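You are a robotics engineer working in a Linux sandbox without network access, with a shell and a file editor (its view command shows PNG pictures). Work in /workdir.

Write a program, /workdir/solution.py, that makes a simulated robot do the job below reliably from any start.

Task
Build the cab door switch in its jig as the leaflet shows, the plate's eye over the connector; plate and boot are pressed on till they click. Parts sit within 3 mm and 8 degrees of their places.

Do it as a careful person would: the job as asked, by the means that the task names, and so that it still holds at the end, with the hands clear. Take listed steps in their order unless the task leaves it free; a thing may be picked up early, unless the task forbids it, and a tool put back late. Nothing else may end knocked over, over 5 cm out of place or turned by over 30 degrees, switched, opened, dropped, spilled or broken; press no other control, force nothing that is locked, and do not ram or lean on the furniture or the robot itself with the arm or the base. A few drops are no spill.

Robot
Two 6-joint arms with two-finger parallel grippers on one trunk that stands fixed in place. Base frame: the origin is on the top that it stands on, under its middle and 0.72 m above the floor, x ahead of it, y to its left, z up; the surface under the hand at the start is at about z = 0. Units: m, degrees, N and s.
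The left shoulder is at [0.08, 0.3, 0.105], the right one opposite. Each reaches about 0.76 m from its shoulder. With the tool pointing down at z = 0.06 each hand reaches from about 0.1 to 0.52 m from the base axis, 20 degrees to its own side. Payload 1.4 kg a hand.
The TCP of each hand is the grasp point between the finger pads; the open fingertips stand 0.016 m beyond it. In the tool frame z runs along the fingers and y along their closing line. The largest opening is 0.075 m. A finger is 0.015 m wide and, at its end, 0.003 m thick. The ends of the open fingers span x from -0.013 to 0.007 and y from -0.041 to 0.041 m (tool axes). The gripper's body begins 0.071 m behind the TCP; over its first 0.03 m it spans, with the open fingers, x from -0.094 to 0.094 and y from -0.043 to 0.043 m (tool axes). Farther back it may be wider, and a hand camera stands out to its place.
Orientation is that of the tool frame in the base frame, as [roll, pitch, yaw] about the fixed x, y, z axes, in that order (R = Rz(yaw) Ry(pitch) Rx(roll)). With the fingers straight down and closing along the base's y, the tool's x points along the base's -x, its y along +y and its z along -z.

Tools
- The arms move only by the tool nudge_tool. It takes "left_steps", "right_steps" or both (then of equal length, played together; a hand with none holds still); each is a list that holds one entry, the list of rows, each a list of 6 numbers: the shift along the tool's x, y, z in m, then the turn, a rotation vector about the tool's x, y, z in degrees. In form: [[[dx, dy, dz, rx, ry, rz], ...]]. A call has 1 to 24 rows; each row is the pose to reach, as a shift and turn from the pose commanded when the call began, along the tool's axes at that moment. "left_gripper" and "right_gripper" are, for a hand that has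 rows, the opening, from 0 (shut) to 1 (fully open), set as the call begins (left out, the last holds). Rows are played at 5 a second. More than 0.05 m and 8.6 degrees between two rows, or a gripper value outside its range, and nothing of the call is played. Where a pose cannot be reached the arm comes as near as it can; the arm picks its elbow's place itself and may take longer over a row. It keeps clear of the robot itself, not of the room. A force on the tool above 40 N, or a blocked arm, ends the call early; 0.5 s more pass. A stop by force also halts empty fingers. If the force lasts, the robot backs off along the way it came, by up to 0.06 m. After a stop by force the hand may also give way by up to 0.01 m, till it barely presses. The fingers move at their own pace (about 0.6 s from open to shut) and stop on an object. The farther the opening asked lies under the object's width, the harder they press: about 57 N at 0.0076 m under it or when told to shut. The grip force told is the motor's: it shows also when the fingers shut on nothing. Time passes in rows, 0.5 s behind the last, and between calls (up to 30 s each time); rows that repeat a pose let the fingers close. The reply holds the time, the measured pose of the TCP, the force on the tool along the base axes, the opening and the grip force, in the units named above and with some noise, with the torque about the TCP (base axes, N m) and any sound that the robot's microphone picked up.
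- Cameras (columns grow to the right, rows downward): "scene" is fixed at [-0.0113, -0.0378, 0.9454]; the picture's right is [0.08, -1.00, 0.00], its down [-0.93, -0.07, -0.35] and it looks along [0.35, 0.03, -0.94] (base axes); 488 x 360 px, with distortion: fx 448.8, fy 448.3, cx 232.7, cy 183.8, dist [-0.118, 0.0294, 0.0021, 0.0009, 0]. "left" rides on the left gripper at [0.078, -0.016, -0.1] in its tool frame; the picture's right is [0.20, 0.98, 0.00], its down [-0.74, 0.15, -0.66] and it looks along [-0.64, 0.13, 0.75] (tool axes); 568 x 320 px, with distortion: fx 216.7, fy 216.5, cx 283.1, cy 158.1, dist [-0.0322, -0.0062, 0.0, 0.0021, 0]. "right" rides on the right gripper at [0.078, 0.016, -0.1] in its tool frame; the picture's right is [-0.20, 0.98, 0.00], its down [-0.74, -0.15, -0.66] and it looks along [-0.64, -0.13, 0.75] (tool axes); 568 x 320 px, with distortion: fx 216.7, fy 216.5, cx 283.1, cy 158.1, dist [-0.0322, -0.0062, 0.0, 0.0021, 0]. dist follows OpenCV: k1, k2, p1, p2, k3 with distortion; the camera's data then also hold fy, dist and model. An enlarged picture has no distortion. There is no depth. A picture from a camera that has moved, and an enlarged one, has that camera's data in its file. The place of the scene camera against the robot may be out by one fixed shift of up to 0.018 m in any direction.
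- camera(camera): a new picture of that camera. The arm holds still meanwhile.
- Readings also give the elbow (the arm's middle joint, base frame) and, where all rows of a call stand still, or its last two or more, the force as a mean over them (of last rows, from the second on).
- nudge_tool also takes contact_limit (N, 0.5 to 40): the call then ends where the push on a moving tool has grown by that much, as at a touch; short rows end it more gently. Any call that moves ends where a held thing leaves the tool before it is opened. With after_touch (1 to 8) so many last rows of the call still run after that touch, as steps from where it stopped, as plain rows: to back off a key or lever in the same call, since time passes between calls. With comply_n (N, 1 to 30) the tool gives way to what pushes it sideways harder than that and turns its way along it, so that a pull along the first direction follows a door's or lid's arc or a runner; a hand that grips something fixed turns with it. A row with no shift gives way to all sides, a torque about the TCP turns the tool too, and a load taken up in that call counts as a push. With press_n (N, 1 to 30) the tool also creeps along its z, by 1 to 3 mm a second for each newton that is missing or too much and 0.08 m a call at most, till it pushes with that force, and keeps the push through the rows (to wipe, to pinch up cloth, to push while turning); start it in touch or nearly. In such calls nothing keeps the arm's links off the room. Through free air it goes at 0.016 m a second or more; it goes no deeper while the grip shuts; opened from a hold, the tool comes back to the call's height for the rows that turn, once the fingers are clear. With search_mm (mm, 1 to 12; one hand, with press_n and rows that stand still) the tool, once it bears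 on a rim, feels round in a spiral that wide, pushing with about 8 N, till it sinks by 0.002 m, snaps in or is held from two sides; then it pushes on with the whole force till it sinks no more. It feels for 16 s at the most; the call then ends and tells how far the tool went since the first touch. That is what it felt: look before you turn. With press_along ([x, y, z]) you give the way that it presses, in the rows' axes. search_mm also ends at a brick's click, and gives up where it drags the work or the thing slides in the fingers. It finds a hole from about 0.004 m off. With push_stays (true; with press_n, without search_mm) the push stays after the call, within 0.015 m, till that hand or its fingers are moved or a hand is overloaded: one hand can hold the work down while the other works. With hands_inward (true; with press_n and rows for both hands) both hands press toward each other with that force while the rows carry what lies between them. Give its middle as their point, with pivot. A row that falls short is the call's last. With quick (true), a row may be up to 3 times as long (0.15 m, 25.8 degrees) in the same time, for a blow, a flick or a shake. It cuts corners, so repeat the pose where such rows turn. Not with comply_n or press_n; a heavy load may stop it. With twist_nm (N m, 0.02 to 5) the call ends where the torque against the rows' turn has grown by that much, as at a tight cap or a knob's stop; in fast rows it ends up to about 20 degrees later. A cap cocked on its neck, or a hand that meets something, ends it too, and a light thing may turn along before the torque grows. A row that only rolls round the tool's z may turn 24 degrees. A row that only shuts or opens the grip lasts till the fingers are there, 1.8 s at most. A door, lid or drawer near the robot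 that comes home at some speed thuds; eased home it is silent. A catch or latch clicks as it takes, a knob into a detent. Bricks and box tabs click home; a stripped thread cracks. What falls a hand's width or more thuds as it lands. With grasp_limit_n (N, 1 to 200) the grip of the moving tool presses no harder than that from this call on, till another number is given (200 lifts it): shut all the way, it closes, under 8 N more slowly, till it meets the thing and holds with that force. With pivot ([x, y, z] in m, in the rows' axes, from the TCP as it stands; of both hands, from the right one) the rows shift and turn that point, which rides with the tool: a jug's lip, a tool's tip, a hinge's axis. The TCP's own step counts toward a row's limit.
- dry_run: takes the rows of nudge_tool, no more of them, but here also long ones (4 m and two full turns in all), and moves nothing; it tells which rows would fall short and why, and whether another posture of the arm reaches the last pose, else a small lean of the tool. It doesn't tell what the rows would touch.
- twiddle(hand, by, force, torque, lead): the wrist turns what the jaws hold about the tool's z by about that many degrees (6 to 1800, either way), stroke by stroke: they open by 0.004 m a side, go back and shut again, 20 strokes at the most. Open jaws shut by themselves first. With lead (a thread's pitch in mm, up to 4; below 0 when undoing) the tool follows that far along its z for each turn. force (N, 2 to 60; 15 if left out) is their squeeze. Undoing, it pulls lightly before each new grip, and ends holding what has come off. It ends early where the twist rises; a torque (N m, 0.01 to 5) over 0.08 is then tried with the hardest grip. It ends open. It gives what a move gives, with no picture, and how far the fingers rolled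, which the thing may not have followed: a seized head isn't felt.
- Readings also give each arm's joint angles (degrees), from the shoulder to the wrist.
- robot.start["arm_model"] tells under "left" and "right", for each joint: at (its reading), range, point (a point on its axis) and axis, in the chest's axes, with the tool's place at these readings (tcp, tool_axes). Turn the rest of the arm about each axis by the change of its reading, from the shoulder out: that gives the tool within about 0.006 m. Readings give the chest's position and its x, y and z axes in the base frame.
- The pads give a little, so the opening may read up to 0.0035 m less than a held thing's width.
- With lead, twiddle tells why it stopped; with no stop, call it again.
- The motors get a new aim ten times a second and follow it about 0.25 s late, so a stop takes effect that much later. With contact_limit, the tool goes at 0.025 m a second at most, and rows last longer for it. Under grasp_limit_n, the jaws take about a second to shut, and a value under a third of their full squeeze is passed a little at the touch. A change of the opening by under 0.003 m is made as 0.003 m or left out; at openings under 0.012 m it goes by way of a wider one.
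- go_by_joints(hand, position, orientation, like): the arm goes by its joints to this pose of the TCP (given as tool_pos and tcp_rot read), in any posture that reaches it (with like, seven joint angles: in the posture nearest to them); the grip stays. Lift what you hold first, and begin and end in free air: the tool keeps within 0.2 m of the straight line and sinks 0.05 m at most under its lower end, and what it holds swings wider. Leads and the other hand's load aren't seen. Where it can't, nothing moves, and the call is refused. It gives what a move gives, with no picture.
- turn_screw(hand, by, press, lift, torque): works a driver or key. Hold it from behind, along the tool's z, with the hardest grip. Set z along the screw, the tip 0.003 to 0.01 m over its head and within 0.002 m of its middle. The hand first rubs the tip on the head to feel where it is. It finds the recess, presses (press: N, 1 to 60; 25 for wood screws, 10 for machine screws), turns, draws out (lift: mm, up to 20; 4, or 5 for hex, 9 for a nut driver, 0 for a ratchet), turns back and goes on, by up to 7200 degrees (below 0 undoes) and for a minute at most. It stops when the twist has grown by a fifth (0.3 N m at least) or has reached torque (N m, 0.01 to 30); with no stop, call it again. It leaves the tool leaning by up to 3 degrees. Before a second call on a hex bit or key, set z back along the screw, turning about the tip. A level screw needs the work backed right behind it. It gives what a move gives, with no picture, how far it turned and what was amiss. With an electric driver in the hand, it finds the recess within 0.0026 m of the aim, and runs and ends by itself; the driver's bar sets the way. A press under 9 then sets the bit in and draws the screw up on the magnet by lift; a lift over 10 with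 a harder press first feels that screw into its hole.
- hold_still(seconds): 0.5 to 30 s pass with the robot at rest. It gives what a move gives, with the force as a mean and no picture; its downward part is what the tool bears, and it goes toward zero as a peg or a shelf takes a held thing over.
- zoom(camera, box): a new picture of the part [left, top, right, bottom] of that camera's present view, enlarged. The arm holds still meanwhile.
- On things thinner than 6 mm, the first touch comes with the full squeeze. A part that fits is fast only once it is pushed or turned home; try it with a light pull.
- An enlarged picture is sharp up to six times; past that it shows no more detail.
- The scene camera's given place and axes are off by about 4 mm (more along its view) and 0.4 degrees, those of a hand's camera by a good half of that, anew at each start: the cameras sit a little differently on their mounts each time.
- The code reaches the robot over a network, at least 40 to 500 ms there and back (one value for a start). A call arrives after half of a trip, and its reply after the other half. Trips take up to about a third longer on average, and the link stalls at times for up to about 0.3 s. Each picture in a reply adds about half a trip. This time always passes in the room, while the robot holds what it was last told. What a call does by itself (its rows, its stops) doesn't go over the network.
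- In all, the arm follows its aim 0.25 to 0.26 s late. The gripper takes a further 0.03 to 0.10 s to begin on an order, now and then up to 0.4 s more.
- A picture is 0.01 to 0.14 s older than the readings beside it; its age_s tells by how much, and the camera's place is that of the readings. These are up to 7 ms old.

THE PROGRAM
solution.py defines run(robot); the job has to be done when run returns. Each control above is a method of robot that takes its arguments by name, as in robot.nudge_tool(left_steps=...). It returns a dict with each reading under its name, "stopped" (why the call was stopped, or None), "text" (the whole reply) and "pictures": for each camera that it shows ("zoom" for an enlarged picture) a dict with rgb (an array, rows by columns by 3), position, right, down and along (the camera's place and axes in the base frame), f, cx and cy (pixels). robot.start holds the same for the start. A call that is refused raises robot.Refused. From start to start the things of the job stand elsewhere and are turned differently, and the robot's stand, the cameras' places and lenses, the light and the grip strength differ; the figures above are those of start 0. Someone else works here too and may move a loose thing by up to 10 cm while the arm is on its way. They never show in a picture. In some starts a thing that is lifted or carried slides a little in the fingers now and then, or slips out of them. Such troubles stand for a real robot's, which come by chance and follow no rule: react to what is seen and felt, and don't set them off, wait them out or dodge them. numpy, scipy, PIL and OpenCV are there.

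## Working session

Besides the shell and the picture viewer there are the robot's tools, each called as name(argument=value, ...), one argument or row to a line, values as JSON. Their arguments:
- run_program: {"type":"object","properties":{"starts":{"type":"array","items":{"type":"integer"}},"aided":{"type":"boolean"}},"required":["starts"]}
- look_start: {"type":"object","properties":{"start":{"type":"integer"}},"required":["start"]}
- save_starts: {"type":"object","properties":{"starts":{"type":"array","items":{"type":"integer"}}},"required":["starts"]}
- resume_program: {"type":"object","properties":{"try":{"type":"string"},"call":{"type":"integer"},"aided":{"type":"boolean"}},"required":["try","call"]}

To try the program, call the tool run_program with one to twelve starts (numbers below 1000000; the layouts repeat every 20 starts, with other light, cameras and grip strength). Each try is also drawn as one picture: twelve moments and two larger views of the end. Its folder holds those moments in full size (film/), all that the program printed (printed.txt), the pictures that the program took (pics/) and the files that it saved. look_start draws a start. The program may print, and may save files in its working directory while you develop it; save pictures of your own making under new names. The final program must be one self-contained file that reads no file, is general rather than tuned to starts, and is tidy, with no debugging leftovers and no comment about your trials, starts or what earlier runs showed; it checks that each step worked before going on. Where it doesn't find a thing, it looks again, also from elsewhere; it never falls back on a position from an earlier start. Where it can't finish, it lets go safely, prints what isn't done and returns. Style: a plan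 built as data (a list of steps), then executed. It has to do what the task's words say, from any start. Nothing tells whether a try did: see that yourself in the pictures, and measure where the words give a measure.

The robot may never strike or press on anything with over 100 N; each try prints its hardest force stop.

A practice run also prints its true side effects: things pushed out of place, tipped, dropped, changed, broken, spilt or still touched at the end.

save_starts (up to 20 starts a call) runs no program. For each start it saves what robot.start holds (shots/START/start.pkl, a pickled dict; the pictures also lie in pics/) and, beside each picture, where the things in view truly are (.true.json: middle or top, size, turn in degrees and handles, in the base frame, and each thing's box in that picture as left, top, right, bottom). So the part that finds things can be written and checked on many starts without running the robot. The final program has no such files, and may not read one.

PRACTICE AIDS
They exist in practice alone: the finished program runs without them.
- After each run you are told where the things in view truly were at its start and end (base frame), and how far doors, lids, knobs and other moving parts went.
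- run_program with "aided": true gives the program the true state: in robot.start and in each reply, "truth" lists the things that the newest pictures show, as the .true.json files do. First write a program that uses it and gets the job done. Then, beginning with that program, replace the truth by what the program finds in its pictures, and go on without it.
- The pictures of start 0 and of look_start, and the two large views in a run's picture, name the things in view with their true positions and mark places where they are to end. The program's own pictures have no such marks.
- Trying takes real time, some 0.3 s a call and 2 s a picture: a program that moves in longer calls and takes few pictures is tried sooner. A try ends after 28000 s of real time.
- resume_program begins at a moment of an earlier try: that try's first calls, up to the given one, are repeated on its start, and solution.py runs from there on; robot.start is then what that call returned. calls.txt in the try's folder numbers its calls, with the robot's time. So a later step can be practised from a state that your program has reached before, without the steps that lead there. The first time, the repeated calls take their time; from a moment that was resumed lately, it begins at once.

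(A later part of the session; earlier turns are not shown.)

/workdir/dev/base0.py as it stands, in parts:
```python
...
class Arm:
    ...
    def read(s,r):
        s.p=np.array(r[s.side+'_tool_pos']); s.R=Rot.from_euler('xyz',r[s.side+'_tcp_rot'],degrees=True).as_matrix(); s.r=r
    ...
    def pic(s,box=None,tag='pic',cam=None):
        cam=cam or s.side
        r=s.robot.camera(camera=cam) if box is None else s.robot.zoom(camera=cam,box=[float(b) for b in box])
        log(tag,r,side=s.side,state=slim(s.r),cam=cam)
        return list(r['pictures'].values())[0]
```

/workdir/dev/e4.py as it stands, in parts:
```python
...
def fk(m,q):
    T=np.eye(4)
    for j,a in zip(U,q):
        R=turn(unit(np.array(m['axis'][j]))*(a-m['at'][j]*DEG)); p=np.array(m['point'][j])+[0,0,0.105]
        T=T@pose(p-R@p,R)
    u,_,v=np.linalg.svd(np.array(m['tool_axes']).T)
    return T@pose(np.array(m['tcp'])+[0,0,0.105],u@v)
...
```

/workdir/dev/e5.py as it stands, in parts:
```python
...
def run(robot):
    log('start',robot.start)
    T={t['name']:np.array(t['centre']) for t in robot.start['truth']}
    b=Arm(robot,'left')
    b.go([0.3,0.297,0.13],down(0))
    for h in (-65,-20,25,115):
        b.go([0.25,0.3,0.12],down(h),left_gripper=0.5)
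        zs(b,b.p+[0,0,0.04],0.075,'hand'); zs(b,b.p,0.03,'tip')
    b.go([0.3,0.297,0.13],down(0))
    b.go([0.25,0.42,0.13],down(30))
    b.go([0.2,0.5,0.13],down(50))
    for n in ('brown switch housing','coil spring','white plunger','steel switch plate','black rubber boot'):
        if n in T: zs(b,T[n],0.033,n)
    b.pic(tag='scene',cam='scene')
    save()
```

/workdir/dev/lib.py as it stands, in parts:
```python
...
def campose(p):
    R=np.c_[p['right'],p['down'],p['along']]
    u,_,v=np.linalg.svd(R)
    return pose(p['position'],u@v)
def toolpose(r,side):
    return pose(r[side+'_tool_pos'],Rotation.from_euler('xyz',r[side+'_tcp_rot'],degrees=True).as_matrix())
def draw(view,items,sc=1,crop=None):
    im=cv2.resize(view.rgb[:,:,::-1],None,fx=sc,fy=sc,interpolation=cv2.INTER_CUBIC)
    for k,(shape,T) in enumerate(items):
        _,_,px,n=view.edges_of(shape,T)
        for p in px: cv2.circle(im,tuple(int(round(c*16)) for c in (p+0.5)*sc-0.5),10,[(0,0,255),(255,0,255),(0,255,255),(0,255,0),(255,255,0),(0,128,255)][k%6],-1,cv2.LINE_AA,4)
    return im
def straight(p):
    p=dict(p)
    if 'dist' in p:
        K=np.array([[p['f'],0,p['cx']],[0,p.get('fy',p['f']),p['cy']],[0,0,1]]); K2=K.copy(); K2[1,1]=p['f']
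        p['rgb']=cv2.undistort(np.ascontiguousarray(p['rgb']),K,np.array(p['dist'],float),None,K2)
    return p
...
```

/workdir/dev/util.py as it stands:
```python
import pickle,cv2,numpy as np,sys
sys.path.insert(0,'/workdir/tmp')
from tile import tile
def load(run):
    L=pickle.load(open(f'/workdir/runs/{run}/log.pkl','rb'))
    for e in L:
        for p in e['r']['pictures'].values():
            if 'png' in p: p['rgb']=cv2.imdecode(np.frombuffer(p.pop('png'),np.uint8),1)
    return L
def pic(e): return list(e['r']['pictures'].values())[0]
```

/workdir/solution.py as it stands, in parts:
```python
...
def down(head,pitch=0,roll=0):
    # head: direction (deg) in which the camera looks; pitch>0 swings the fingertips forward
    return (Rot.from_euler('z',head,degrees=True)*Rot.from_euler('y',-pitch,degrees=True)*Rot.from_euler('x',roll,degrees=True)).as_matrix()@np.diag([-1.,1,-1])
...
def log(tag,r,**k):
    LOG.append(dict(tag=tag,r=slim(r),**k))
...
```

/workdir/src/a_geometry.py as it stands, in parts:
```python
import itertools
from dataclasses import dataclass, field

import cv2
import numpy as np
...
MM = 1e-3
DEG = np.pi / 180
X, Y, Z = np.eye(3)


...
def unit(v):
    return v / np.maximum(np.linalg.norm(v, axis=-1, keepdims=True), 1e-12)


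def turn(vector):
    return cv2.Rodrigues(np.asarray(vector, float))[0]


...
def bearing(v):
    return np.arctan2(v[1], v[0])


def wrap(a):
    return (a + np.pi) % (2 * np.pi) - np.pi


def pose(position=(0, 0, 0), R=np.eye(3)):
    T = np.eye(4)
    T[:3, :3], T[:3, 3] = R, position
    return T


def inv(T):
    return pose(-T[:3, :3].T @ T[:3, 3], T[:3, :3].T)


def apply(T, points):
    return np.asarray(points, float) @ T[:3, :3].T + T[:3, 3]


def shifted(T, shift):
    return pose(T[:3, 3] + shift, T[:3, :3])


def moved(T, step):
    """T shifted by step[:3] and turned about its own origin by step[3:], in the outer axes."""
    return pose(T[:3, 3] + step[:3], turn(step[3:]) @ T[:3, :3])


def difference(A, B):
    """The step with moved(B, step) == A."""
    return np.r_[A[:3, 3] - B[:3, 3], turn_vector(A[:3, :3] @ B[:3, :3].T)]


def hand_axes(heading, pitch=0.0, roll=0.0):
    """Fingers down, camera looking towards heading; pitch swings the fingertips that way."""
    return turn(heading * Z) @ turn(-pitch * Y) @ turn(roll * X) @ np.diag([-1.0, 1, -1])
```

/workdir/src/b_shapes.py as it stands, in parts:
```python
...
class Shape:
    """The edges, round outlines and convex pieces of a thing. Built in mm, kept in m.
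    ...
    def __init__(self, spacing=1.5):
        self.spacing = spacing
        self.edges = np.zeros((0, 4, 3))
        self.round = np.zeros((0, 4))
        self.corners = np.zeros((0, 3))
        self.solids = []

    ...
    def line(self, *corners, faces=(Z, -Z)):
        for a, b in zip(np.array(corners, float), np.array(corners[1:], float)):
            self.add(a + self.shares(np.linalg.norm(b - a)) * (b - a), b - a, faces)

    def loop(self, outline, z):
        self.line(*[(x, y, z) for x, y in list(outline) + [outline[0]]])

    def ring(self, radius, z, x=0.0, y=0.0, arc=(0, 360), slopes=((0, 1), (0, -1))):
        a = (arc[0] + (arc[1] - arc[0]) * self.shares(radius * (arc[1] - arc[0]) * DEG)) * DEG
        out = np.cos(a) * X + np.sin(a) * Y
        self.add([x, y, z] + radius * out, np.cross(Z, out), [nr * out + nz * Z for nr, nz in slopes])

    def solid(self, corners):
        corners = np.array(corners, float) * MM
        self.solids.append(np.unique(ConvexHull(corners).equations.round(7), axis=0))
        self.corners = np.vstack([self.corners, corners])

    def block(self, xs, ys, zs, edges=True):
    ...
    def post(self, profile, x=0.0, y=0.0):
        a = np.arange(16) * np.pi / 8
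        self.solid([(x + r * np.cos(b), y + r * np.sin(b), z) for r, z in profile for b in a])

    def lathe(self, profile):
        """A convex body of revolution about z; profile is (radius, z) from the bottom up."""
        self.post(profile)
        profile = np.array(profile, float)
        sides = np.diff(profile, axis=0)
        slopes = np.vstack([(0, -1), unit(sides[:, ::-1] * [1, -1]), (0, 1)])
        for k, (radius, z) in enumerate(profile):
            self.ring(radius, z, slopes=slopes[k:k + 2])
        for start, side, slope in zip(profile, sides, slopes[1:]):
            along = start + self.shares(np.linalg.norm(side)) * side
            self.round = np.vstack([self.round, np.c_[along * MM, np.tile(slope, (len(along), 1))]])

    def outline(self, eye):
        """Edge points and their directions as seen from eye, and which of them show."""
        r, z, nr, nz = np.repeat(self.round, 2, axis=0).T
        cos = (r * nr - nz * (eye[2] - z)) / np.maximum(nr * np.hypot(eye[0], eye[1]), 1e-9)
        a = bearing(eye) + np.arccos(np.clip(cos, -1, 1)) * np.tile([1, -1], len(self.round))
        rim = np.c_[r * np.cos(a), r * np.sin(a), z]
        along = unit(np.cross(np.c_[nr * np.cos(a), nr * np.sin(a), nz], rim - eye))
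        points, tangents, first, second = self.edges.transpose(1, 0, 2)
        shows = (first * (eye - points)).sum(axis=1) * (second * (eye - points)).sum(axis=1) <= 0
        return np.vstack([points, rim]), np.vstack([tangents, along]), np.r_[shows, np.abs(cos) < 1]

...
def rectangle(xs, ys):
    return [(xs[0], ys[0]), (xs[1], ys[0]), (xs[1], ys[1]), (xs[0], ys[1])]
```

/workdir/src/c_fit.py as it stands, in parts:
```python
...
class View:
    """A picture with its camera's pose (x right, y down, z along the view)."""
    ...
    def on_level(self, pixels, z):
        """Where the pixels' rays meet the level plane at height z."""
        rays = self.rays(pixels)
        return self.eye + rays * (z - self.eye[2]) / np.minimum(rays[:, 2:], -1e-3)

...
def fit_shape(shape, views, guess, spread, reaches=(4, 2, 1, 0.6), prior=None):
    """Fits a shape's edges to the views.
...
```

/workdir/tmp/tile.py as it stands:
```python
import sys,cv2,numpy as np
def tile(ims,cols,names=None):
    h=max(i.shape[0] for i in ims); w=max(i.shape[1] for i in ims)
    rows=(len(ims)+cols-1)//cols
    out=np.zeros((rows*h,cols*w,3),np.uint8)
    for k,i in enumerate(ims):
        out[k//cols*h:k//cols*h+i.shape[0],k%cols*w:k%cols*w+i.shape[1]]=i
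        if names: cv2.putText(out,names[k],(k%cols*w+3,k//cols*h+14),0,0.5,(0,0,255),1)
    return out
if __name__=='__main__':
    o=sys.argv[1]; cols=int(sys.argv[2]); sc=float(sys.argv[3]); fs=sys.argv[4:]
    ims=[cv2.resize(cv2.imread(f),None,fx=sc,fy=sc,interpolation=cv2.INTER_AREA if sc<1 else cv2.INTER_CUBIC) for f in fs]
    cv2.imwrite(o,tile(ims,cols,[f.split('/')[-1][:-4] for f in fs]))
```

```bash
cd /workdir; cat > tmp/v.py <<'E'
exec(open('/workdir/dev/dims.py').read())
import collections
K=collections.Counter()
for run in ('005_start12','006_start12','008_start19'):
    L=load(run)
    for e in L:
        for k,v in e['r'].items():
            if 'short' in k and not K[k]: print(k,v)
            K[k]+=1
print(K)
L=load('005_start12')
e=[e for e in L if e['tag']=='jig'][0]; print({k:v for k,v in pic(e).items() if k!='rgb'})
e=[e for e in L if e['tag']=='full'][0]; print({k:v for k,v in pic(e).items() if k!='rgb'})
print({k:v for k,v in L[0]['r']['pictures']['left'].items() if k!='rgb'})
f=[pickle.load(open(f'shots/{s}/start.pkl','rb'))['pictures'][c] for s in range(20) for c in('left','right')]
print(sorted(set((round(p['f']),p['rgb'].shape,round(p['dist'][0],2)) for p in f)))
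E
python3 tmp/v.py | cut -c1-1500; grep -h -B2 -A2 "short" runs/004*/printed.txt | cut -c1-400 | head -20; cat runs/005_start12/calls.txt | head -8 | cut -c1-200
```

```text
Counter({'stopped': 366, 'text': 366, 'pictures': 366, 'clock': 221, 'left_tool_pos': 221, 'left_tcp_rot': 221, 'left_contact_force': 221, 'left_moment': 221, 'left_opening': 221, 'left_grasp_force': 221, 'left_joint angles': 221, 'left_elbow': 221, 'right_tool_pos': 221, 'right_tcp_rot': 221, 'right_contact_force': 221, 'right_moment': 221, 'right_opening': 221, 'right_grasp_force': 221, 'right_joint angles': 221, 'right_elbow': 221, 'chest position': 221, 'chest axes': 221, "right joints allow a turn about the tool's z of": 187, 'truth': 107, '1.91 times; it has an f, cx and cy of its own': 54, "left joints allow a turn about the tool's z of": 31, 'left_mean force': 29, 'right_mean force': 29, '1.47 times; it has an f, cx and cy of its own': 10, '0.80 times; it has an f, cx and cy of its own': 4, 'arm_model': 3, '2.66 times; it has an f, cx and cy of its own': 3, '2.63 times; it has an f, cx and cy of its own': 3, '2.00 times; it has an f, cx and cy of its own': 2, '4.35 times; it has an f, cx and cy of its own': 2, '2.28 times; it has an f, cx and cy of its own': 2, '3.53 times; it has an f, cx and cy of its own': 2, '4.83 times; it has an f, cx and cy of its own': 2, '7.59 times; it has an f, cx and cy of its own': 2, '11.17 times; it has an f, cx and cy of its own': 2, '6.71 times; it has an f, cx and cy of its own': 2, '2.10 times; it has an f, cx and cy of its own': 1, '4.28 times; it has an f, cx and cy of its own': 1, '3.26 times; it has an f, cx and cy of its own': 
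{'position': array([ 0.1935, -0.0687,  0.1907]), 'right': array([-0.9782,  0.2075,  0.0018]), 'down': array([0.1568, 0.7333, 0.6615]), 'along': array([ 0.136 ,  0.6474, -0.75  ]), 'f': 456.0, 'cx': 280.4, 'cy': 279.1, 'age_s': 0.031}
{'position': array([ 0.1683, -0.1873,  0.2206]), 'right': array([-0.4711,  0.882 ,  0.0058]), 'down': array([0.6654, 0.3511, 0.6588]), 'along': array([ 0.5791,  0.3142, -0.7524]), 'f': 173.1, 'cx': 291.4, 'cy': 156.7, 'age_s': 0.042}
{'position': array([0.3197, 0.2804, 0.2337]), 'right': array([-0.206 ,  0.9786, -0.0004]), 'down': array([0.7515, 0.1585, 0.6404]), 'along': array([ 0.6267,  0.1316, -0.768 ]), 'f': 216.7, 'cx': 283.1, 'cy': 158.1, 'fy': 216.5, 'dist': array([-0.0322, -0.0062,  0.    ,  0.0021,  0.    ]), 'model': 'radial', 'age_s': 0.021}
[(217, (320, 568, 3), np.float64(-0.03))]
chest axes: [[1.0, 0.0, 0.0], [0.0, 1.0, 0.0], [0.0, 0.0, 1.0]]
dict_keys(['stopped', 'text', 'clock', 'left_tool_pos', 'left_tcp_rot', 'left_contact_force', 'left_mean force', 'left_moment', 'left_opening', 'left_grasp_force', 'left_joint angles', 'left_elbow', 'right_tool_pos', 'right_tcp_rot', 'right_contact_force', 'right_mean force', 'right_moment', 'right_opening', 'right_grasp_force', 'right_joint angles', 'right_elbow', "right joints allow a turn about
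{'stopped': None, 'text': 'right hand would fall short: row 2, 3, 4, 5, 6, 7, 8 (row 2: joint 4 at its end (1 is at the shoulder); short by 0.015 m and 2.0 degrees; no clear posture reaches the last pose from here; it does with the tool turned by [15.0, -26.0, 0.0] degrees about the base axes)', 'right hand would fall short': 'row 2, 3, 4, 5, 6, 7, 8 (row 2: joint 4 at its end (1 is at the shoulde
move right t 3.0 cmd [ 0.3  -0.2   0.13] err mm [ 0.2  3.3 -0.8] deg [ 0.1  0.5 -0.3] F [1.5, 0.5, 0.1] q [24.0, 7.6, 0.0, 95.6, 77.2, 89.7, -5.7] None
clock: 3.0
1 1.4 s nudge_tool
2 3.0 s nudge_tool
3 3.2 s zoom
4 5.7 s nudge_tool
5 5.8 s zoom
6 6.0 s zoom
7 6.2 s zoom
8 8.5 s nudge_tool
```

```bash
cd /workdir; ls runs/008_start19/film runs/006_start12/film; python3 tmp/tile.py tmp/a.png 2 1.0 runs/006_start12/film/*11*.png runs/008_start19/film/*10*.png 2>&1 | tail -1
```

```text
runs/006_start12/film:
00_0s.png
01_16s.png
02_32s.png
03_43s.png
04_60s.png
05_76s.png
06_92s.png
07_109s.png
08_128s.png
09_142s.png
10_168s.png
11_188s.png

runs/008_start19/film:
00_0s.png
01_0s.png
02_6s.png
03_6s.png
04_11s.png
05_11s.png
06_16s.png
07_16s.png
08_18s.png
09_18s.png
10_18s.png
11_18s.png
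```

```bash
cd /workdir; cat > tmp/v.py <<'E'
exec(open('/workdir/dev/dims.py').read())
L=load('008_start19')
ims=[];names=[]
for i,e in enumerate(L):
    if 'cam' in e and e['cam']=='scene' and len(ims)<8:
        p=pic(e); v=View(straight(p),campose(p)); v.rgb=(255*(v.rgb/255.)**0.6).astype(np.uint8)
        T=toolpose(e['state'],e['side']); s=Shape(4); s.line((-94,0,-71),(94,0,-71),(94,0,-101),(-94,0,-101),(-94,0,-71)); s.line((0,0,16),(0,0,-71)); s.line((0,-94,-71),(0,94,-71))
        print(i,e['tag'],e['side'],p['f'],e['state'][e['side']+'_tcp_rot'],e['state'][e['side']+'_opening'])
        ims.append(draw(v,[(s,T)],1.0)); names.append(str(i))
cv2.imwrite('tmp/a.png',tile(ims,4,names))
E
python3 tmp/v.py
```

```text
3 hand left 1182.9 [180.0, 0.4, 115.4] 0.0379
4 tip left 3013.6 [180.0, 0.4, 115.4] 0.0379
6 hand left 1180.6 [-179.9, -0.6, 159.5] 0.0379
7 tip left 3008.7 [-179.9, -0.6, 159.5] 0.0379
9 hand left 1181.3 [179.7, -0.1, -155.3] 0.0379
10 tip left 3013.6 [179.7, -0.1, -155.3] 0.0379
12 hand left 1180.6 [-179.5, 0.0, -65.3] 0.0379
13 tip left 3018.7 [-179.5, 0.0, -65.3] 0.0379
```

View /workdir/tmp/a.png

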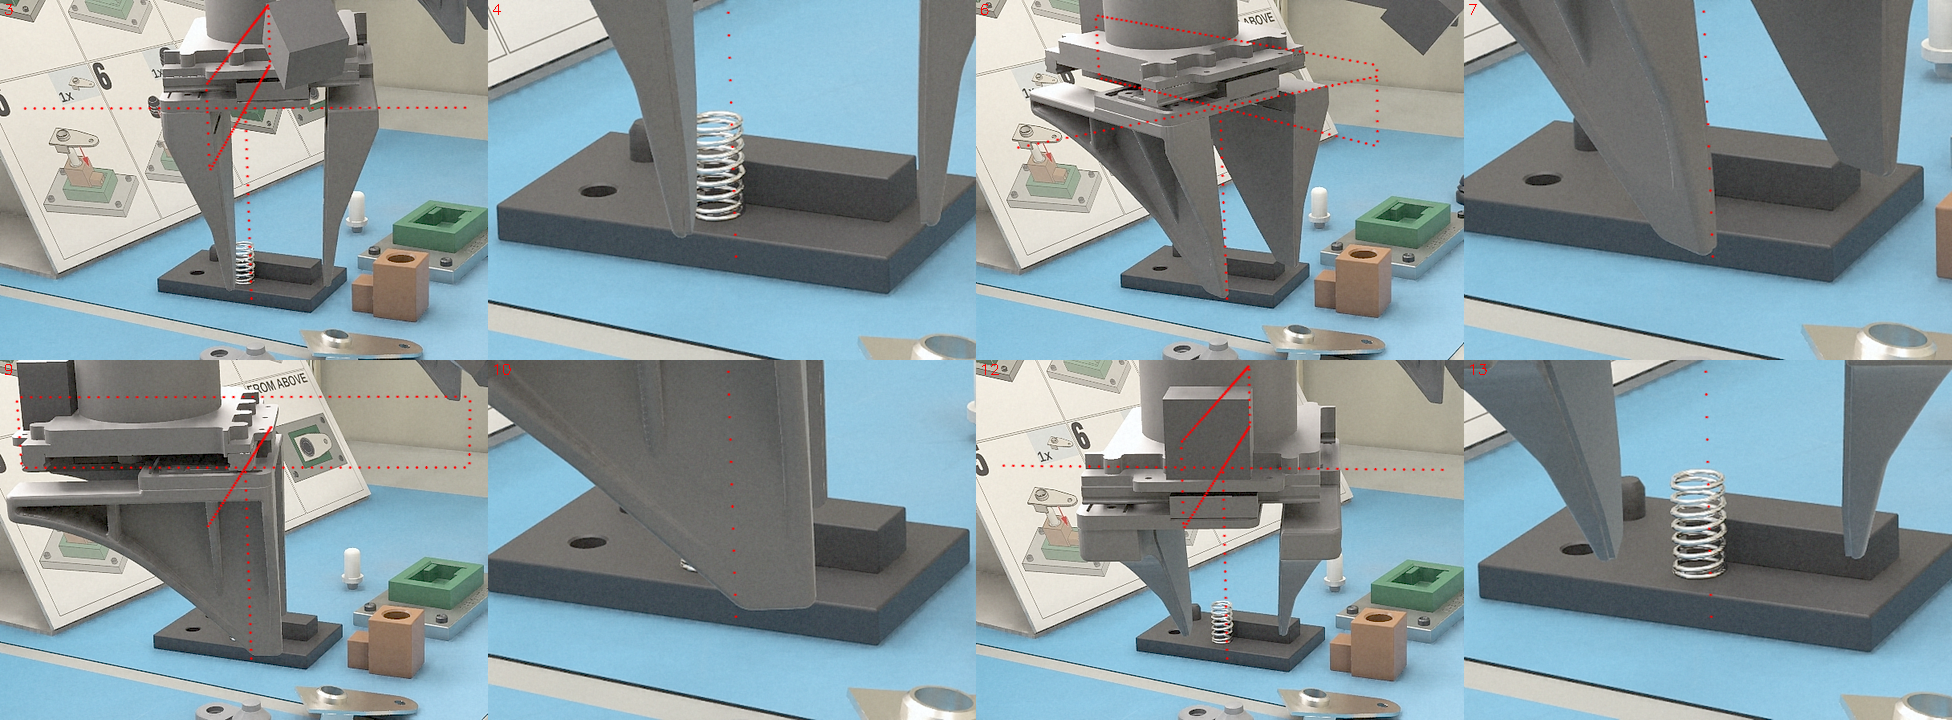

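```bash
cd /workdir; cat > src/d_parts.py <<'E'


# ---------------------------------------------------------------- the jig, the parts and the hand

def jig_shape():
    """Origin under the middle of the base, x towards the pocket's narrow end."""
    s = Shape(2.5)
    s.block((-60, 60), (-36.15, 36.15), (0, 9.8))
    for x, y in itertools.product((-51.35, 51.35), (-27.2, 27.2)):
        s.lathe([(4, 9.8), (4, 13.3)], x, y)
    outer, mouth = rectangle((-28.85, 34.05), (-24, 24)), rectangle((-20.95, 26.15), (-16, 16))
    for outline, z in ((outer, 9.8), (outer, 25), (mouth, 25), (rectangle((-19.45, 24.65), (-14.5, 14.5)), 23.3)):
        s.loop(outline, z)
    for k in range(4):
        s.line((*outer[k], 9.8), (*outer[k], 25))
        s.solid([(*corner, z) for corner in (outer[k], outer[k - 1], mouth[k], mouth[k - 1]) for z in (9.8, 25)])
    for k in (-1, 1):
        s.line((24.65, k * 9.7, 22.7), (10.1, k * 9.7, 22.7), (10.1, k * 14.5, 22.7))
    return s


def housing_shape():
    """Origin under the bore, x towards the connector."""
    s = Shape()
    s.block((-13.85, 13.85), (-13.85, 13.85), (0, 35.8))
    s.block((13.85, 29.7), (-8.9, 8.9), (0.2, 18.3))
    s.ring(9.55, 35.8)
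    s.ring(8.3, 34.4)
    s.line(*[(29.7, y, z) for y, z in ((-7.3, 1.8), (7.3, 1.8), (7.3, 16.7), (-7.3, 16.7), (-7.3, 1.8))])
    s.solids = [planes + [0, 0, 0, 0] for planes in s.solids]
    return s


def spring_shape():
    s = Shape(1.0)
    s.lathe([(6.8, 0.5), (6.8, 24.6)])
    return s


def plunger_shape():
    s = Shape(1.0)
    s.lathe([(4.2, 0), (4.2, 6.5)])
    s.lathe([(8.1, 6.5), (8.1, 10.1)])
    s.lathe([(6, 10.1), (6, 28.3), (5.6, 29.6), (4.7, 30.6), (3.4, 31)])
    return s


def plate_shape():
    """Origin on the underside in the middle of the collar, x towards the eye."""
    s = Shape(1.3)
    nose = [(42.3 + 11.15 * np.cos(a), 11.15 * np.sin(a)) for a in np.linspace(-78, 78, 9) * DEG]
    body = [nose[-1], (14, 16.65), (-17.1, 16.65), (-17.1, -16.65), (14, -16.65), nose[0]]
    s.solid([(x, y, z) for x, y in body + nose for z in (0, 2)])
    for z in (0, 2):
        s.line(*[(x, y, z) for x, y in body])
        s.ring(11.15, z, 42.3, arc=(-78, 78))
    s.ring(3.1, 2, 42.3)
    s.ring(6.55, 7.1)
    s.lathe([(9, 2), (9, 5.5), (7.6, 7.1)])
    for k in (-1, 1):
        s.line(*[(x, k * 17.05, z) for x, z in ((-9, 0), (-9, -9.4), (9, -9.4), (9, 0))])
        s.block((-9, 9), (k * 15.5, k * 17.05), (-9.4, 0), edges=False)
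    return s


def boot_shape():
    s = Shape(1.0)
    s.lathe([(12.9, 0), (12.9, 8), (12.2, 11.2), (10, 14.8)])
    s.lathe([(10, 14.8), (10.5, 15.8), (7.4, 21.6), (6, 22)])
    return s


@lru_cache(maxsize=None)
def hand_shape(opening):
    """The hand in the tool frame, with the fingers this many mm apart."""
    s = Shape()
    for k in (-1, 1):
        def at(*corners):
            return [(x, k * (opening / 2 + 0.2 + y), z) for x, y, z in corners]
        s.line(*at((5.6, 2.75, 15), (5.95, 7.3, -11.5), (5.8, 23.5, -50)))
        s.line(*at((5.6, 0.2, 15.7), (5.6, 2.2, 15.7)))
        knee = [(5.8, 0, -11.5), (5.8, 7.2, -11.5), (-41, 1.5, -11.5), (-41, 6, -11.5)]
        s.solid(at(*knee, (5.5, 0, 15.7), (5.5, 2.5, 15.7), (-5, 0, 15.7), (-5, 2.5, 15.7)))
        s.solid(at(*knee, *[(x, y, z) for x in (5.7, -95) for y in (3, 23.4) for z in (-53, -71)]))
    s.block((-95, 18), (-45, 45), (-101, -62), edges=False)
    s.block((-95, -10), (-32, 32), (-200, -101), edges=False)
    return s
E
python3 - <<'E'
s=open('/workdir/src/d_parts.py').read()
s=s.replace("    s.solids = [planes + [0, 0, 0, 0] for planes in s.solids]\n","")
open('/workdir/src/d_parts.py','w').write(s)
s=open('/workdir/src/a_geometry.py').read()
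s=s.replace("from dataclasses import dataclass, field\n","from dataclasses import dataclass, field\nfrom functools import lru_cache\n")
open('/workdir/src/a_geometry.py','w').write(s)
s=open('/workdir/src/b_shapes.py').read()
s=s.replace("self.round = np.zeros((0, 4))","self.round = np.zeros((0, 6))")
s=s.replace('''    def lathe(self, profile):
        """A convex body of revolution about z; profile is (radius, z) from the bottom up."""
        self.post(profile)''','''    def lathe(self, profile, x=0.0, y=0.0):
        """A convex body of revolution about an upright axis; profile is (radius, z) from the bottom up."""
        self.post(profile, x, y)''')
s=s.replace("self.ring(radius, z, slopes=slopes[k:k + 2])","self.ring(radius, z, x, y, slopes=slopes[k:k + 2])")
s=s.replace("np.c_[along * MM, np.tile(slope, (len(along), 1))]","np.c_[along * MM, np.tile([x * MM, y * MM, *slope], (len(along), 1))]")
s=s.replace('''        r, z, nr, nz = np.repeat(self.round, 2, axis=0).T
        cos = (r * nr - nz * (eye[2] - z)) / np.maximum(nr * np.hypot(eye[0], eye[1]), 1e-9)
        a = bearing(eye) + np.arccos(np.clip(cos, -1, 1)) * np.tile([1, -1], len(self.round))
        rim = np.c_[r * np.cos(a), r * np.sin(a), z]''','''        r, z, x, y, nr, nz = np.repeat(self.round, 2, axis=0).T
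        cos = (r * nr - nz * (eye[2] - z)) / np.maximum(nr * np.hypot(eye[0] - x, eye[1] - y), 1e-9)
        a = np.arctan2(eye[1] - y, eye[0] - x) + np.arccos(np.clip(cos, -1, 1)) * np.tile([1, -1], len(self.round))
        rim = np.c_[x + r * np.cos(a), y + r * np.sin(a), z]''')
open('/workdir/src/b_shapes.py','w').write(s)
E
cat > src/e_arm.py <<'E'


# ---------------------------------------------------------------- the arms

JOINTS = [0, 1, 3, 4, 5, 6]
APPROACH = np.array([1, 1, 1, -1, 1, 1])
RUN_UP = np.array([1.0, 1.8, 1.5, 1.5, 1.5, 1.5]) * DEG
EASE = (1, 1, 0.6, 0.3, 0.15, 0.05, 0)
TIP = 16 * MM


class Trouble(Exception):
    """Something did not go as planned."""


def camera_pose(picture):
    u, _, v = np.linalg.svd(np.c_[picture["right"], picture["down"], picture["along"]])
    return pose(picture["position"], u @ v)


class Arm:
    """One arm. Joint vectors are in the motors' readings; poses are true ones, as far as known."""

    def __init__(self, robot, side):
        self.robot, self.side = robot, side
        self.sign = 1 if side == "left" else -1
        start = robot.start
        model, chest = start["arm_model"][side], np.array(start["chest position"])
        self.axes = unit(np.array(model["axis"])[JOINTS])
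        self.points = np.array(model["point"])[JOINTS] + chest
        self.zero = np.array(model["at"])[JOINTS] * DEG
        self.limits = np.array(model["range"])[JOINTS].T * DEG
        u, _, v = np.linalg.svd(np.array(model["tool_axes"]).T)
        self.home = pose(model["tcp"] + chest, u @ v)
        self.base = self.points[0] * [1, 1, 0]
        self.offsets = np.zeros(6)
        self.fix = np.eye(4)
        self.lag = np.array([0.2, 0.62, 0.05, 0.1, 0.3, 0.3]) * DEG
        self.joints = self.zero
        self.take(start)
        self.aim = self.joints
        self.lens = start["pictures"][side]
        self.mount = inv(self.forward(self.joints)) @ camera_pose(self.lens)
        self.sightings = []

    # Kinematics

    def forward(self, joints, jacobian=False):
        T, axes, points = np.eye(4), [], []
        for axis, point, swing in zip(self.axes, self.points, joints - self.zero):
            axes.append(T[:3, :3] @ axis)
            points.append(T[:3, :3] @ point + T[:3, 3])
            R = turn(axis * swing)
            T = T @ pose(point - R @ point, R)
        T = T @ self.home
        return (T, np.c_[np.cross(axes, T[:3, 3] - np.array(points)), axes].T) if jacobian else T

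    def backward(self, goal, joints):
        for _ in range(25):
            T, J = self.forward(joints, True)
            miss = difference(goal, T)
            if np.abs(miss).max() < 1e-5:
                return joints
            step = np.linalg.solve(J.T @ J + 1e-7 * np.eye(6), J.T @ miss)
            joints = joints + step * min(1, 0.4 / np.abs(step).max())
        return None

    def tool_at(self, joints):
        return self.fix @ self.forward(joints + self.offsets)

    @property
    def tool(self):
        return self.tool_at(self.joints)

    def joints_for(self, tool, margin=1.0 * DEG):
        """The joint angles for a tool pose, or None where it is out of reach."""
        goal = inv(self.fix) @ tool
        centre = apply(goal, [-0.045, 0, -0.13]) - self.base
        if np.linalg.norm(centre - [0, 0, 0.105]) > 0.6:
            return None
        joints = self.zero.copy()
        joints[0] += self.axes[0, 2] * bearing(centre)
        twist = wrap(bearing(goal[:3, 1]) - bearing(self.forward(joints)[:3, 1]))
        joints[5] += self.axes[5, 2] * twist
        joints = self.backward(goal, joints)
        if joints is None or self.room(joints - self.offsets) < margin:
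            return None
        return joints - self.offsets

    def room(self, joints):
        """The least angle that any joint has left to its end."""
        return min((joints - self.limits[0]).min(), (self.limits[1] - joints).min())

    # Moving

    def take(self, reply):
        self.reply = reply
        read = pose(reply[self.side + "_tool_pos"],
                    Rotation.from_euler("xyz", reply[self.side + "_tcp_rot"], degrees=True).as_matrix())
        rough = np.array(reply[self.side + "_joint angles"])[JOINTS] * DEG
        T, J = self.forward(rough, True)
        J, miss = J / np.repeat([MM, DEG], 3)[:, None], difference(read, T) / np.repeat([MM, DEG], 3)
        self.joints = rough + np.linalg.solve(J.T @ J + np.eye(6) / DEG ** 2, J.T @ miss)
        self.opening = reply[self.side + "_opening"]
        self.force = np.array(reply[self.side + "_contact_force"])

    def play(self, aims, opening=None, **options):
        """Sends joint aims as rows, and returns what the robot said."""
        said = ""
        if opening is not None:
            options[self.side + "_gripper"] = float(np.clip(opening / 0.075, 0, 1))
        for first in range(0, len(aims), 24):
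            chunk, back = aims[first:first + 24], inv(self.forward(self.aim))
            rows = [(difference(back @ self.forward(aim), np.eye(4)) / np.repeat([1, DEG], 3)).tolist() for aim in chunk]
            reply = self.robot.nudge_tool(**{self.side + "_steps": [rows]}, **options)
            self.take(reply)
            said += reply["text"].lower()
            self.aim = chunk[-1]
            if reply["stopped"] or "short" in said or "press_n" in options:
                self.aim = self.joints
                break
        return said

    def spaced(self, waypoints, stride=0.03):
        """Joint aims through the waypoints, no farther apart than a row may be."""
        aims, last = [], self.aim
        for goal in waypoints:
            step = self.forward(last, True)[1] @ (goal - last)
            other = self.forward(goal, True)[1] @ (goal - last)
            length = max(max(np.linalg.norm(s[:3]) / stride, np.linalg.norm(s[3:]) / (7 * DEG)) for s in (step, other))
            aims += list(np.linspace(last, goal, int(length) + 2)[1:])
            last = goal
        return aims

    def line(self, start, goal, stride=0.012):
        """Joint angles along a straight line between two tool poses."""
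        step = difference(goal, start)
        count = int(max(np.linalg.norm(step[:3]) / stride, np.linalg.norm(step[3:]) / (6 * DEG))) + 1
        path = [self.joints_for(moved(start, step * k / count), 0) for k in range(1, count + 1)]
        if any(joints is None for joints in path):
            raise Trouble(f"the {self.side} hand cannot reach that far")
        return path

    def landing(self, joints, which=np.ones(6)):
        """Aims that run up to the joint angles from the usual side, so that friction acts as foreseen."""
        goal = np.where(which, joints + APPROACH * self.lag, self.aim)
        return [np.clip(goal - share * which * APPROACH * RUN_UP, *(self.limits + [[0.3 * DEG], [-0.3 * DEG]]))
                for share in EASE]

    def land(self, joints, which=np.ones(6), by=(), **options):
        aims = self.landing(joints, which)
        self.play(self.spaced([*by, aims[0]]) + aims[1:], **options)
        self.lag += 0.5 * which * np.clip(APPROACH * (joints - self.joints), -DEG, DEG)

    def grip(self, opening, **options):
        self.play([self.aim] * 2, opening, **options)

    # Seeing

    def blocker(self):
        return hand_shape(round(self.opening / MM)), self.tool, 0.8 * MM

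    def picture(self, box):
        reply = self.robot.zoom(camera=self.side, box=[float(b) for b in box])
        view = View(reply["pictures"]["zoom"], self.tool @ self.mount)
        view.blockers = [self.blocker()]
        return view

    def look_at(self, points, margin=0.008):
        """An enlarged picture that holds the points."""
        p = apply(inv(self.tool @ self.mount), points)
        size = np.array(self.lens["rgb"].shape[1::-1], float)
        pixels = [self.lens["cx"], self.lens["cy"]] + self.lens["f"] * p[:, :2] / np.maximum(p[:, 2:], 0.03)
        pad = self.lens["f"] * margin / max(p[:, 2].mean(), 0.03)
        low, high = np.clip([pixels.min(axis=0) - pad, pixels.max(axis=0) + pad], 0, size)
        half = size * np.clip(((high - low) / size).max(), 1 / 6, 1) / 2
        centre = np.clip((low + high) / 2, half, size - half)
        return self.picture([*(centre - half), *(centre + half)])

    def find_own_fingers(self):
        """Corrects the camera's mount by where the fingers show."""
        fingers = hand_shape(round(self.opening / MM))
        view = self.look_at(apply(self.tool, fingers.edges[fingers.edges[:, 0, 2] > -0.03, 0]))
        view.camera, view.blockers = self.mount, []
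        spread = [3 * MM] * 3 + [0.15 * DEG] * 3
        fits = [fit_shape(fingers, [view], pose(x * X), spread, (6, 4, 2, 1, 0.6), np.eye(4)) for x in (-0.005, 0, 0.005)]
        best = max(fits, key=lambda fit: fit.score)
        if best.score > 0.5:
            self.mount = inv(best.pose) @ self.mount
        return best.score > 0.5
E
```

```text
(no output)
```

```bash
cd /workdir; python3 - <<'E'
s=open('/workdir/src/e_arm.py').read()
a=s.index("    def backward(self"); b=s.index("    def tool_at")
s=s[:a]+'''    def nearest(self, tool, joints=None):
        """The joint angles that bring the tool nearest to a pose, its place counting most."""
        if joints is None:
            joints = self.zero.copy()
            joints[0] += self.axes[0, 2] * bearing(apply(tool, [-0.045, 0, -0.13]) - self.base)
            joints[5] += self.axes[5, 2] * wrap(bearing(tool[:3, 1]) - bearing(self.forward(joints)[:3, 1]))
        goal, weights = inv(self.fix) @ tool, np.repeat([1, 0.1], 3)
        low, high = self.limits + [[DEG], [-DEG]]
        for _ in range(20):
            joints = np.clip(joints, low, high)
            T, J = self.forward(joints + self.offsets, True)
            J, miss = J * weights[:, None], difference(goal, T) * weights
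            pull = J.T @ miss
            J = J * ~((joints <= low) & (pull < 0) | (joints >= high) & (pull > 0))
            step = np.linalg.solve(J.T @ J + (1e-6 + miss @ miss) * np.eye(6), J.T @ miss)
            if np.abs(step).max() < 1e-4:
                break
            joints = joints + step * min(1, 0.5 / np.abs(step).max())
        return np.clip(joints, low, high)

'''+s[b:]
a=s.index("    def joints_for(self"); b=s.index("    def room(self")
s=s[:a]+'''    def joints_for(self, tool):
        """The joint angles for a tool pose, or None where it is out of reach."""
        joints = self.nearest(tool)
        miss = difference(self.tool_at(joints), tool) / STEP
        return joints if np.abs(miss).max() < 0.3 else None

'''+s[b:]
a=s.index("    def line(self"); b=s.index("    def landing(self")
s=s[:a]+'''    def line(self, goal, joints, stride=0.012):
        """Joint angles along a straight line from where the joints put the tool."""
        start = self.tool_at(joints)
        step, path = difference(goal, start), []
        count = int(max(np.linalg.norm(step[:3]) / stride, np.linalg.norm(step[3:]) / (6 * DEG))) + 1
        for k in range(count):
            joints = self.nearest(moved(start, step * (k + 1) / count), joints)
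            path.append(joints)
        return path

'''+s[b:]
s=s.replace("J, miss = J / np.repeat([MM, DEG], 3)[:, None], difference(read, T) / np.repeat([MM, DEG], 3)","J, miss = J / STEP[:, None], difference(read, T) / STEP")
open('/workdir/src/e_arm.py','w').write(s)
s=open('/workdir/src/a_geometry.py').read()
s=s.replace("X, Y, Z = np.eye(3)\n","STEP = np.repeat([MM, DEG], 3)\nX, Y, Z = np.eye(3)\n")
open('/workdir/src/a_geometry.py','w').write(s)
E
cat > src/f_bench.py <<'E'


# ---------------------------------------------------------------- the bench: where things are

JIG = jig_shape()
TRAVEL_HEIGHT = 0.125


def green_patches(view):
    """Guesses of the jig's pose, from green patches that have the size of its block."""
    r, g, b = cv2.GaussianBlur(view.rgb, (0, 0), 1).astype(float).transpose(2, 0, 1)
    count, labels = cv2.connectedComponents(((g > 1.2 * r + 3) & (g > 1.08 * b + 3)).astype(np.uint8))
    guesses = []
    for label in np.flatnonzero(np.bincount(labels.ravel())[1:] > 150) + 1:
        points = view.on_level(np.argwhere(labels == label)[:, ::-1], 0.02)[:, :2]
        corners = cv2.boxPoints(cv2.minAreaRect((points / MM).astype(np.float32))) * MM
        short, long = sorted((corners[1] - corners[0], corners[2] - corners[1]), key=np.linalg.norm)
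        misfit = abs(np.log(np.linalg.norm(long) / 0.07 + 1e-9)) + abs(np.log(np.linalg.norm(short) / 0.055 + 1e-9))
        if misfit < 0.8:
            guesses.append((misfit, pose([*corners.mean(axis=0), 0], turn(bearing(long) * Z))))
    return [T for _, T in sorted(guesses, key=lambda guess: guess[0])]


def fit_jig(view, guesses):
    """The jig's pose in a view whose camera may be off by some millimetres and degrees."""
    spread = [0.01] * 3 + [4 * DEG, 4 * DEG, 15 * DEG]
    rng = np.random.default_rng(0)
    best = Fit(np.eye(4))
    for attempt in range(12):
        for guess in guesses:
            start = moved(guess, rng.normal(0, [4, 4, 3, 2, 2, 6]) * STEP * (attempt > 0))
            fit = fit_shape(JIG, [view], start, spread, (8, 6, 4, 2.5, 1.5, 0.8), guess)
            best = max(best, fit, key=lambda f: f.score * (f.seen > 80))
        if best.score > 0.6 and attempt >= 2:
            break
    return best


class Bench:
    """The two arms and what they have seen of the bench."""

    def __init__(self, robot):
        self.arms = [Arm(robot, "right"), Arm(robot, "left")]
        self.jig = None
        self.views = []

    def other(self, arm):
        return self.arms[arm is self.arms[0]]

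    # Moving about

    def route(self, arm, goal):
        """Joint angles on a way to the goal: up, across at a safe height, and down."""
        def raised(T):
            return shifted(T, max(TRAVEL_HEIGHT - T[2, 3], 0) * Z)
        path = arm.line(raised(arm.tool), arm.joints, 0.02)
        first, last = path[-1], arm.nearest(raised(goal))
        ends = [arm.tool_at(joints)[:3, 3] for joints in (first, last)]
        count = int(max(np.linalg.norm(ends[1] - ends[0]) / 0.028, np.abs(last - first).max() / (6.5 * DEG))) + 1
        for share in np.arange(1, count + 1) / count:
            joints = first + share * (last - first)
            path.append(arm.nearest(pose(ends[0] + share * (ends[1] - ends[0]), arm.tool_at(joints)[:3, :3]), joints))
        return path + arm.line(goal, last, 0.02)

    def travel(self, arm, goal, **options):
        arm.fix = np.eye(4)
        *by, joints = self.route(arm, goal)
        arm.land(joints, by=by, **options)

    def park(self, arm, **options):
        goal = pose([0.24, 0.31 * arm.sign, TRAVEL_HEIGHT], hand_axes(0))
        if np.abs(difference(goal, arm.tool) / STEP).max() > 15:
            arm.fix = np.eye(4)
            arm.play(arm.spaced(self.route(arm, goal)), **options)

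    # The jig, and the arms' errors as it shows them

    def sight_jig(self, arm, guesses):
        view = arm.look_at(np.vstack([apply(T, JIG.corners) for T in guesses]), 0.015)
        fit = fit_jig(view, guesses)
        if fit.score < 0.45:
            return False
        self.jig = fit.pose if self.jig is None else self.jig
        arm.sightings.append((arm.joints, inv(view.camera) @ fit.pose, fit.information))
        self.calibrate()
        return True

    def calibrate(self):
        """Finds the jig's pose and the joints' offsets that agree best with all sightings."""
        def jig_pose(x):
            return pose(x[:3] * MM, turn(x[3] * DEG * Z))
        noise = np.diag((np.repeat([0.7, 0.3], 3) * STEP) ** 2)
        seen = [(k, arm, joints, arm.mount @ jig, np.linalg.cholesky(np.linalg.inv(noise + np.linalg.inv(information))).T)
                for k, arm in enumerate(self.arms) for joints, jig, information in arm.sightings]

        def misfit(x):
            offsets = x[4:].reshape(2, 6) * DEG
            errors = [weights @ difference(arm.forward(joints + offsets[k]) @ jig, jig_pose(x))
                      for k, arm, joints, jig, weights in seen]
            return np.concatenate([*errors, x[4:] / 2.5, x[2:3] / 0.3])
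        start = np.r_[self.jig[:2, 3] / MM, 0, bearing(self.jig[:3, 0]) / DEG, *[arm.offsets / DEG for arm in self.arms]]
        x = least_squares(misfit, start, loss="soft_l1", f_scale=2.0, max_nfev=10).x
        self.jig = jig_pose(x)
        for arm, offsets in zip(self.arms, x[4:].reshape(2, 6) * DEG):
            arm.offsets, arm.fix = offsets, np.eye(4)

    def sweep(self, arm):
        """Two pictures of the bench before the hand."""
        height, width = arm.lens["rgb"].shape[:2]
        share = 0.62
        views = [arm.picture([left, 0, left + share * width, share * height]) for left in (0, (1 - share) * width)]
        self.views += [(arm, arm.joints, view) for view in views]
        return views

    def survey(self):
        for arm in self.arms:
            arm.play(arm.spaced(arm.line(pose([0.24, *arm.tool[1:3, 3]], arm.tool[:3, :3]), arm.joints, 0.03)))
        for arm in self.arms:
            inward = -arm.sign * 90 * DEG
            self.travel(arm, pose([0.25, 0.28 * arm.sign, 0.135], hand_axes(inward)), opening=0.075)
            print("fingers", arm.find_own_fingers())
            arm.grip(0.004)
            self.sweep(arm)
            self.travel(arm, pose([0.25, 0.09 * arm.sign, 0.135], hand_axes(inward)))
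            views = self.sweep(arm)
            if self.jig is None:
                for guess in [T for view in views for T in green_patches(view)]:
                    if self.sight_jig(arm, [guess, guess @ pose(R=turn(np.pi * Z))]):
                        break
            else:
                self.sight_jig(arm, [self.jig])
            if self.jig is None:
                raise Trouble("no jig")
            for swing, height in ((0, 0.09), (-80, 0.11)):
                heading = bearing(self.jig[:3, 3] - arm.base) - arm.sign * swing * DEG
                R = hand_axes(heading)
                self.travel(arm, pose(self.jig[:3, 3] + 0.025 * R[:, 0] + height * Z, R))
                print(self.sight_jig(arm, [self.jig]))
            self.park(arm)
E
cat > dev/rec.py <<'E'


import pickle as _pickle, traceback as _tb, time as _time
class _Rec:
    def __init__(s,robot):
        s._r=robot; s.start=robot.start; s.Refused=robot.Refused; s.log=[]; s._add('start',{},robot.start)
    def _add(s,name,kw,r):
        o={k:v for k,v in r.items() if k!='pictures'}
        o['pictures']={c:{**{k:v for k,v in p.items() if k!='rgb'},'png':cv2.imencode('.png',np.ascontiguousarray(p['rgb']))[1].tobytes()} for c,p in r.get('pictures',{}).items()}
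        s.log.append(dict(tag=name,kw=kw,r=o))
    def __getattr__(s,name):
        def call(**kw):
            r=getattr(s._r,name)(**kw); s._add(name,kw,r); return r
        return call
_inner_run=run
def run(robot):
    r=_Rec(robot); t=_time.process_time()
    try: _inner_run(r)
    except Exception: print(_tb.format_exc()[-1500:])
    finally:
        _pickle.dump(r.log,open('log.pkl','wb')); print('calls',len(r.log),'pics',sum(len(e['r']['pictures']) for e in r.log),'cpu',round(_time.process_time()-t))
E
cat > dev/mk.sh <<'E'
#!/bin/bash
# mk.sh [extra files]: dev build with recorder
cd /workdir; cat src/[a-y]_*.py "$@" dev/rec.py > solution.py; python3 -m py_compile solution.py && wc -l solution.py
E
chmod +x dev/mk.sh
cat > dev/t1.py <<'E'

def run(robot):
    b=Bench(robot); b.survey()
    print('jig',b.jig[:3,3].round(4),bearing(b.jig[:3,0])/DEG,[(a.offsets/DEG).round(1) for a in b.arms])
E
cat > dev/fake.py <<'E'
# kinematics-only stand-in and replay of recorded tries
exec(open('/workdir/dev/lib.py').read())
class End(Exception): pass
class Replay:
    class Refused(Exception): pass
    def __init__(s,run,verbose=False):
        s.L=load(run); s.start=s.L[0]['r']; s.i=0; s.verbose=verbose
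    def __getattr__(s,name):
        def call(**kw):
            s.i+=1
            if s.i>=len(s.L): raise End('end of log')
            e=s.L[s.i]
            if e['tag']!=name or (name=='zoom' and kw['camera']!=e['kw']['camera']): raise End(f'diverged at {s.i}: {name} vs {e["tag"]}')
            return e['r']
        return call
E
cat > tmp/v.py <<'E'
exec(open('/workdir/dev/lib.py').read())
import time
class R:
    start=pickle.load(open('shots/3/start.pkl','rb'))
    def nudge_tool(s,**kw):
        side='left' if 'left_steps' in kw else 'right'; a=[x for x in b.arms if x.side==side][0]
        rows=np.array(kw[side+'_steps'][0]); P=[np.eye(4)]+[pose(w[:3],turn(w[3:]*DEG)) for w in rows]
        d=np.array([difference(p,q) for p,q in zip(P[1:],P)]); 
        T=a.forward(a.aim)@P[-1]; q=a.nearest(T,None); print(side,len(rows),np.linalg.norm(d[:,:3],axis=1).max().round(3),(np.linalg.norm(d[:,3:],axis=1).max()/DEG).round(1),T[:3,3].round(3),(q/DEG).round(0))
        r=dict(s.start); r[side+'_tool_pos']=T[:3,3]; r[side+'_tcp_rot']=Rotation.from_matrix(T[:3,:3]).as_euler('xyz',degrees=True); r[side+'_joint angles']=np.insert(q/DEG,2,0); return r
b=Bench(R()); t=time.time()
for arm in b.arms:
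    inward=-arm.sign*90*DEG
    b.travel(arm, pose([0.25, 0.28 * arm.sign, 0.135], hand_axes(inward)))
    b.travel(arm, pose([0.25, 0.09 * arm.sign, 0.135], hand_axes(inward)))
    b.travel(arm, pose([0.32, -0.1 * arm.sign, 0.09], hand_axes(-inward/3)))
    b.park(arm)
print(time.time()-t)
E
python3 tmp/v.py; dev/mk.sh dev/t1.py
```

```text
right 24 0.006 3.8 [ 0.256 -0.281  0.135] [ 18. -14. 114.  79.  90. -69.]
right 8 0.009 3.8 [ 0.25  -0.28   0.133] [ 19. -15. 116.  80.  90. -71.]
right 15 0.027 2.1 [ 0.25  -0.09   0.134] [ 53.  10.  92.  78.  90. -37.]
right 24 0.017 6.4 [0.321 0.098 0.101] [51. 49. 40. 87. 89. 81.]
right 4 0.007 0.9 [0.319 0.099 0.088] [52. 51. 40. 87. 90. 82.]
right 19 0.028 2.1 [ 0.24  -0.31   0.125] [ -3. -10. 114.  76.  90.  -3.]
left 24 0.006 3.8 [0.256 0.281 0.135] [ 18. -14. 114.  79.  90. -69.]
left 8 0.009 3.8 [0.25  0.28  0.133] [ 19. -15. 116.  80.  90. -71.]
left 15 0.027 2.1 [0.25  0.09  0.134] [ 53.  10.  92.  78.  90. -37.]
left 24 0.017 6.4 [ 0.321 -0.098  0.101] [51. 49. 40. 87. 89. 81.]
left 4 0.007 0.9 [ 0.319 -0.099  0.088] [52. 51. 40. 87. 90. 82.]
left 19 0.028 2.1 [0.24  0.31  0.125] [ -3. -10. 114.  76.  90.  -3.]
0.24295330047607422
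761 solution.py
```

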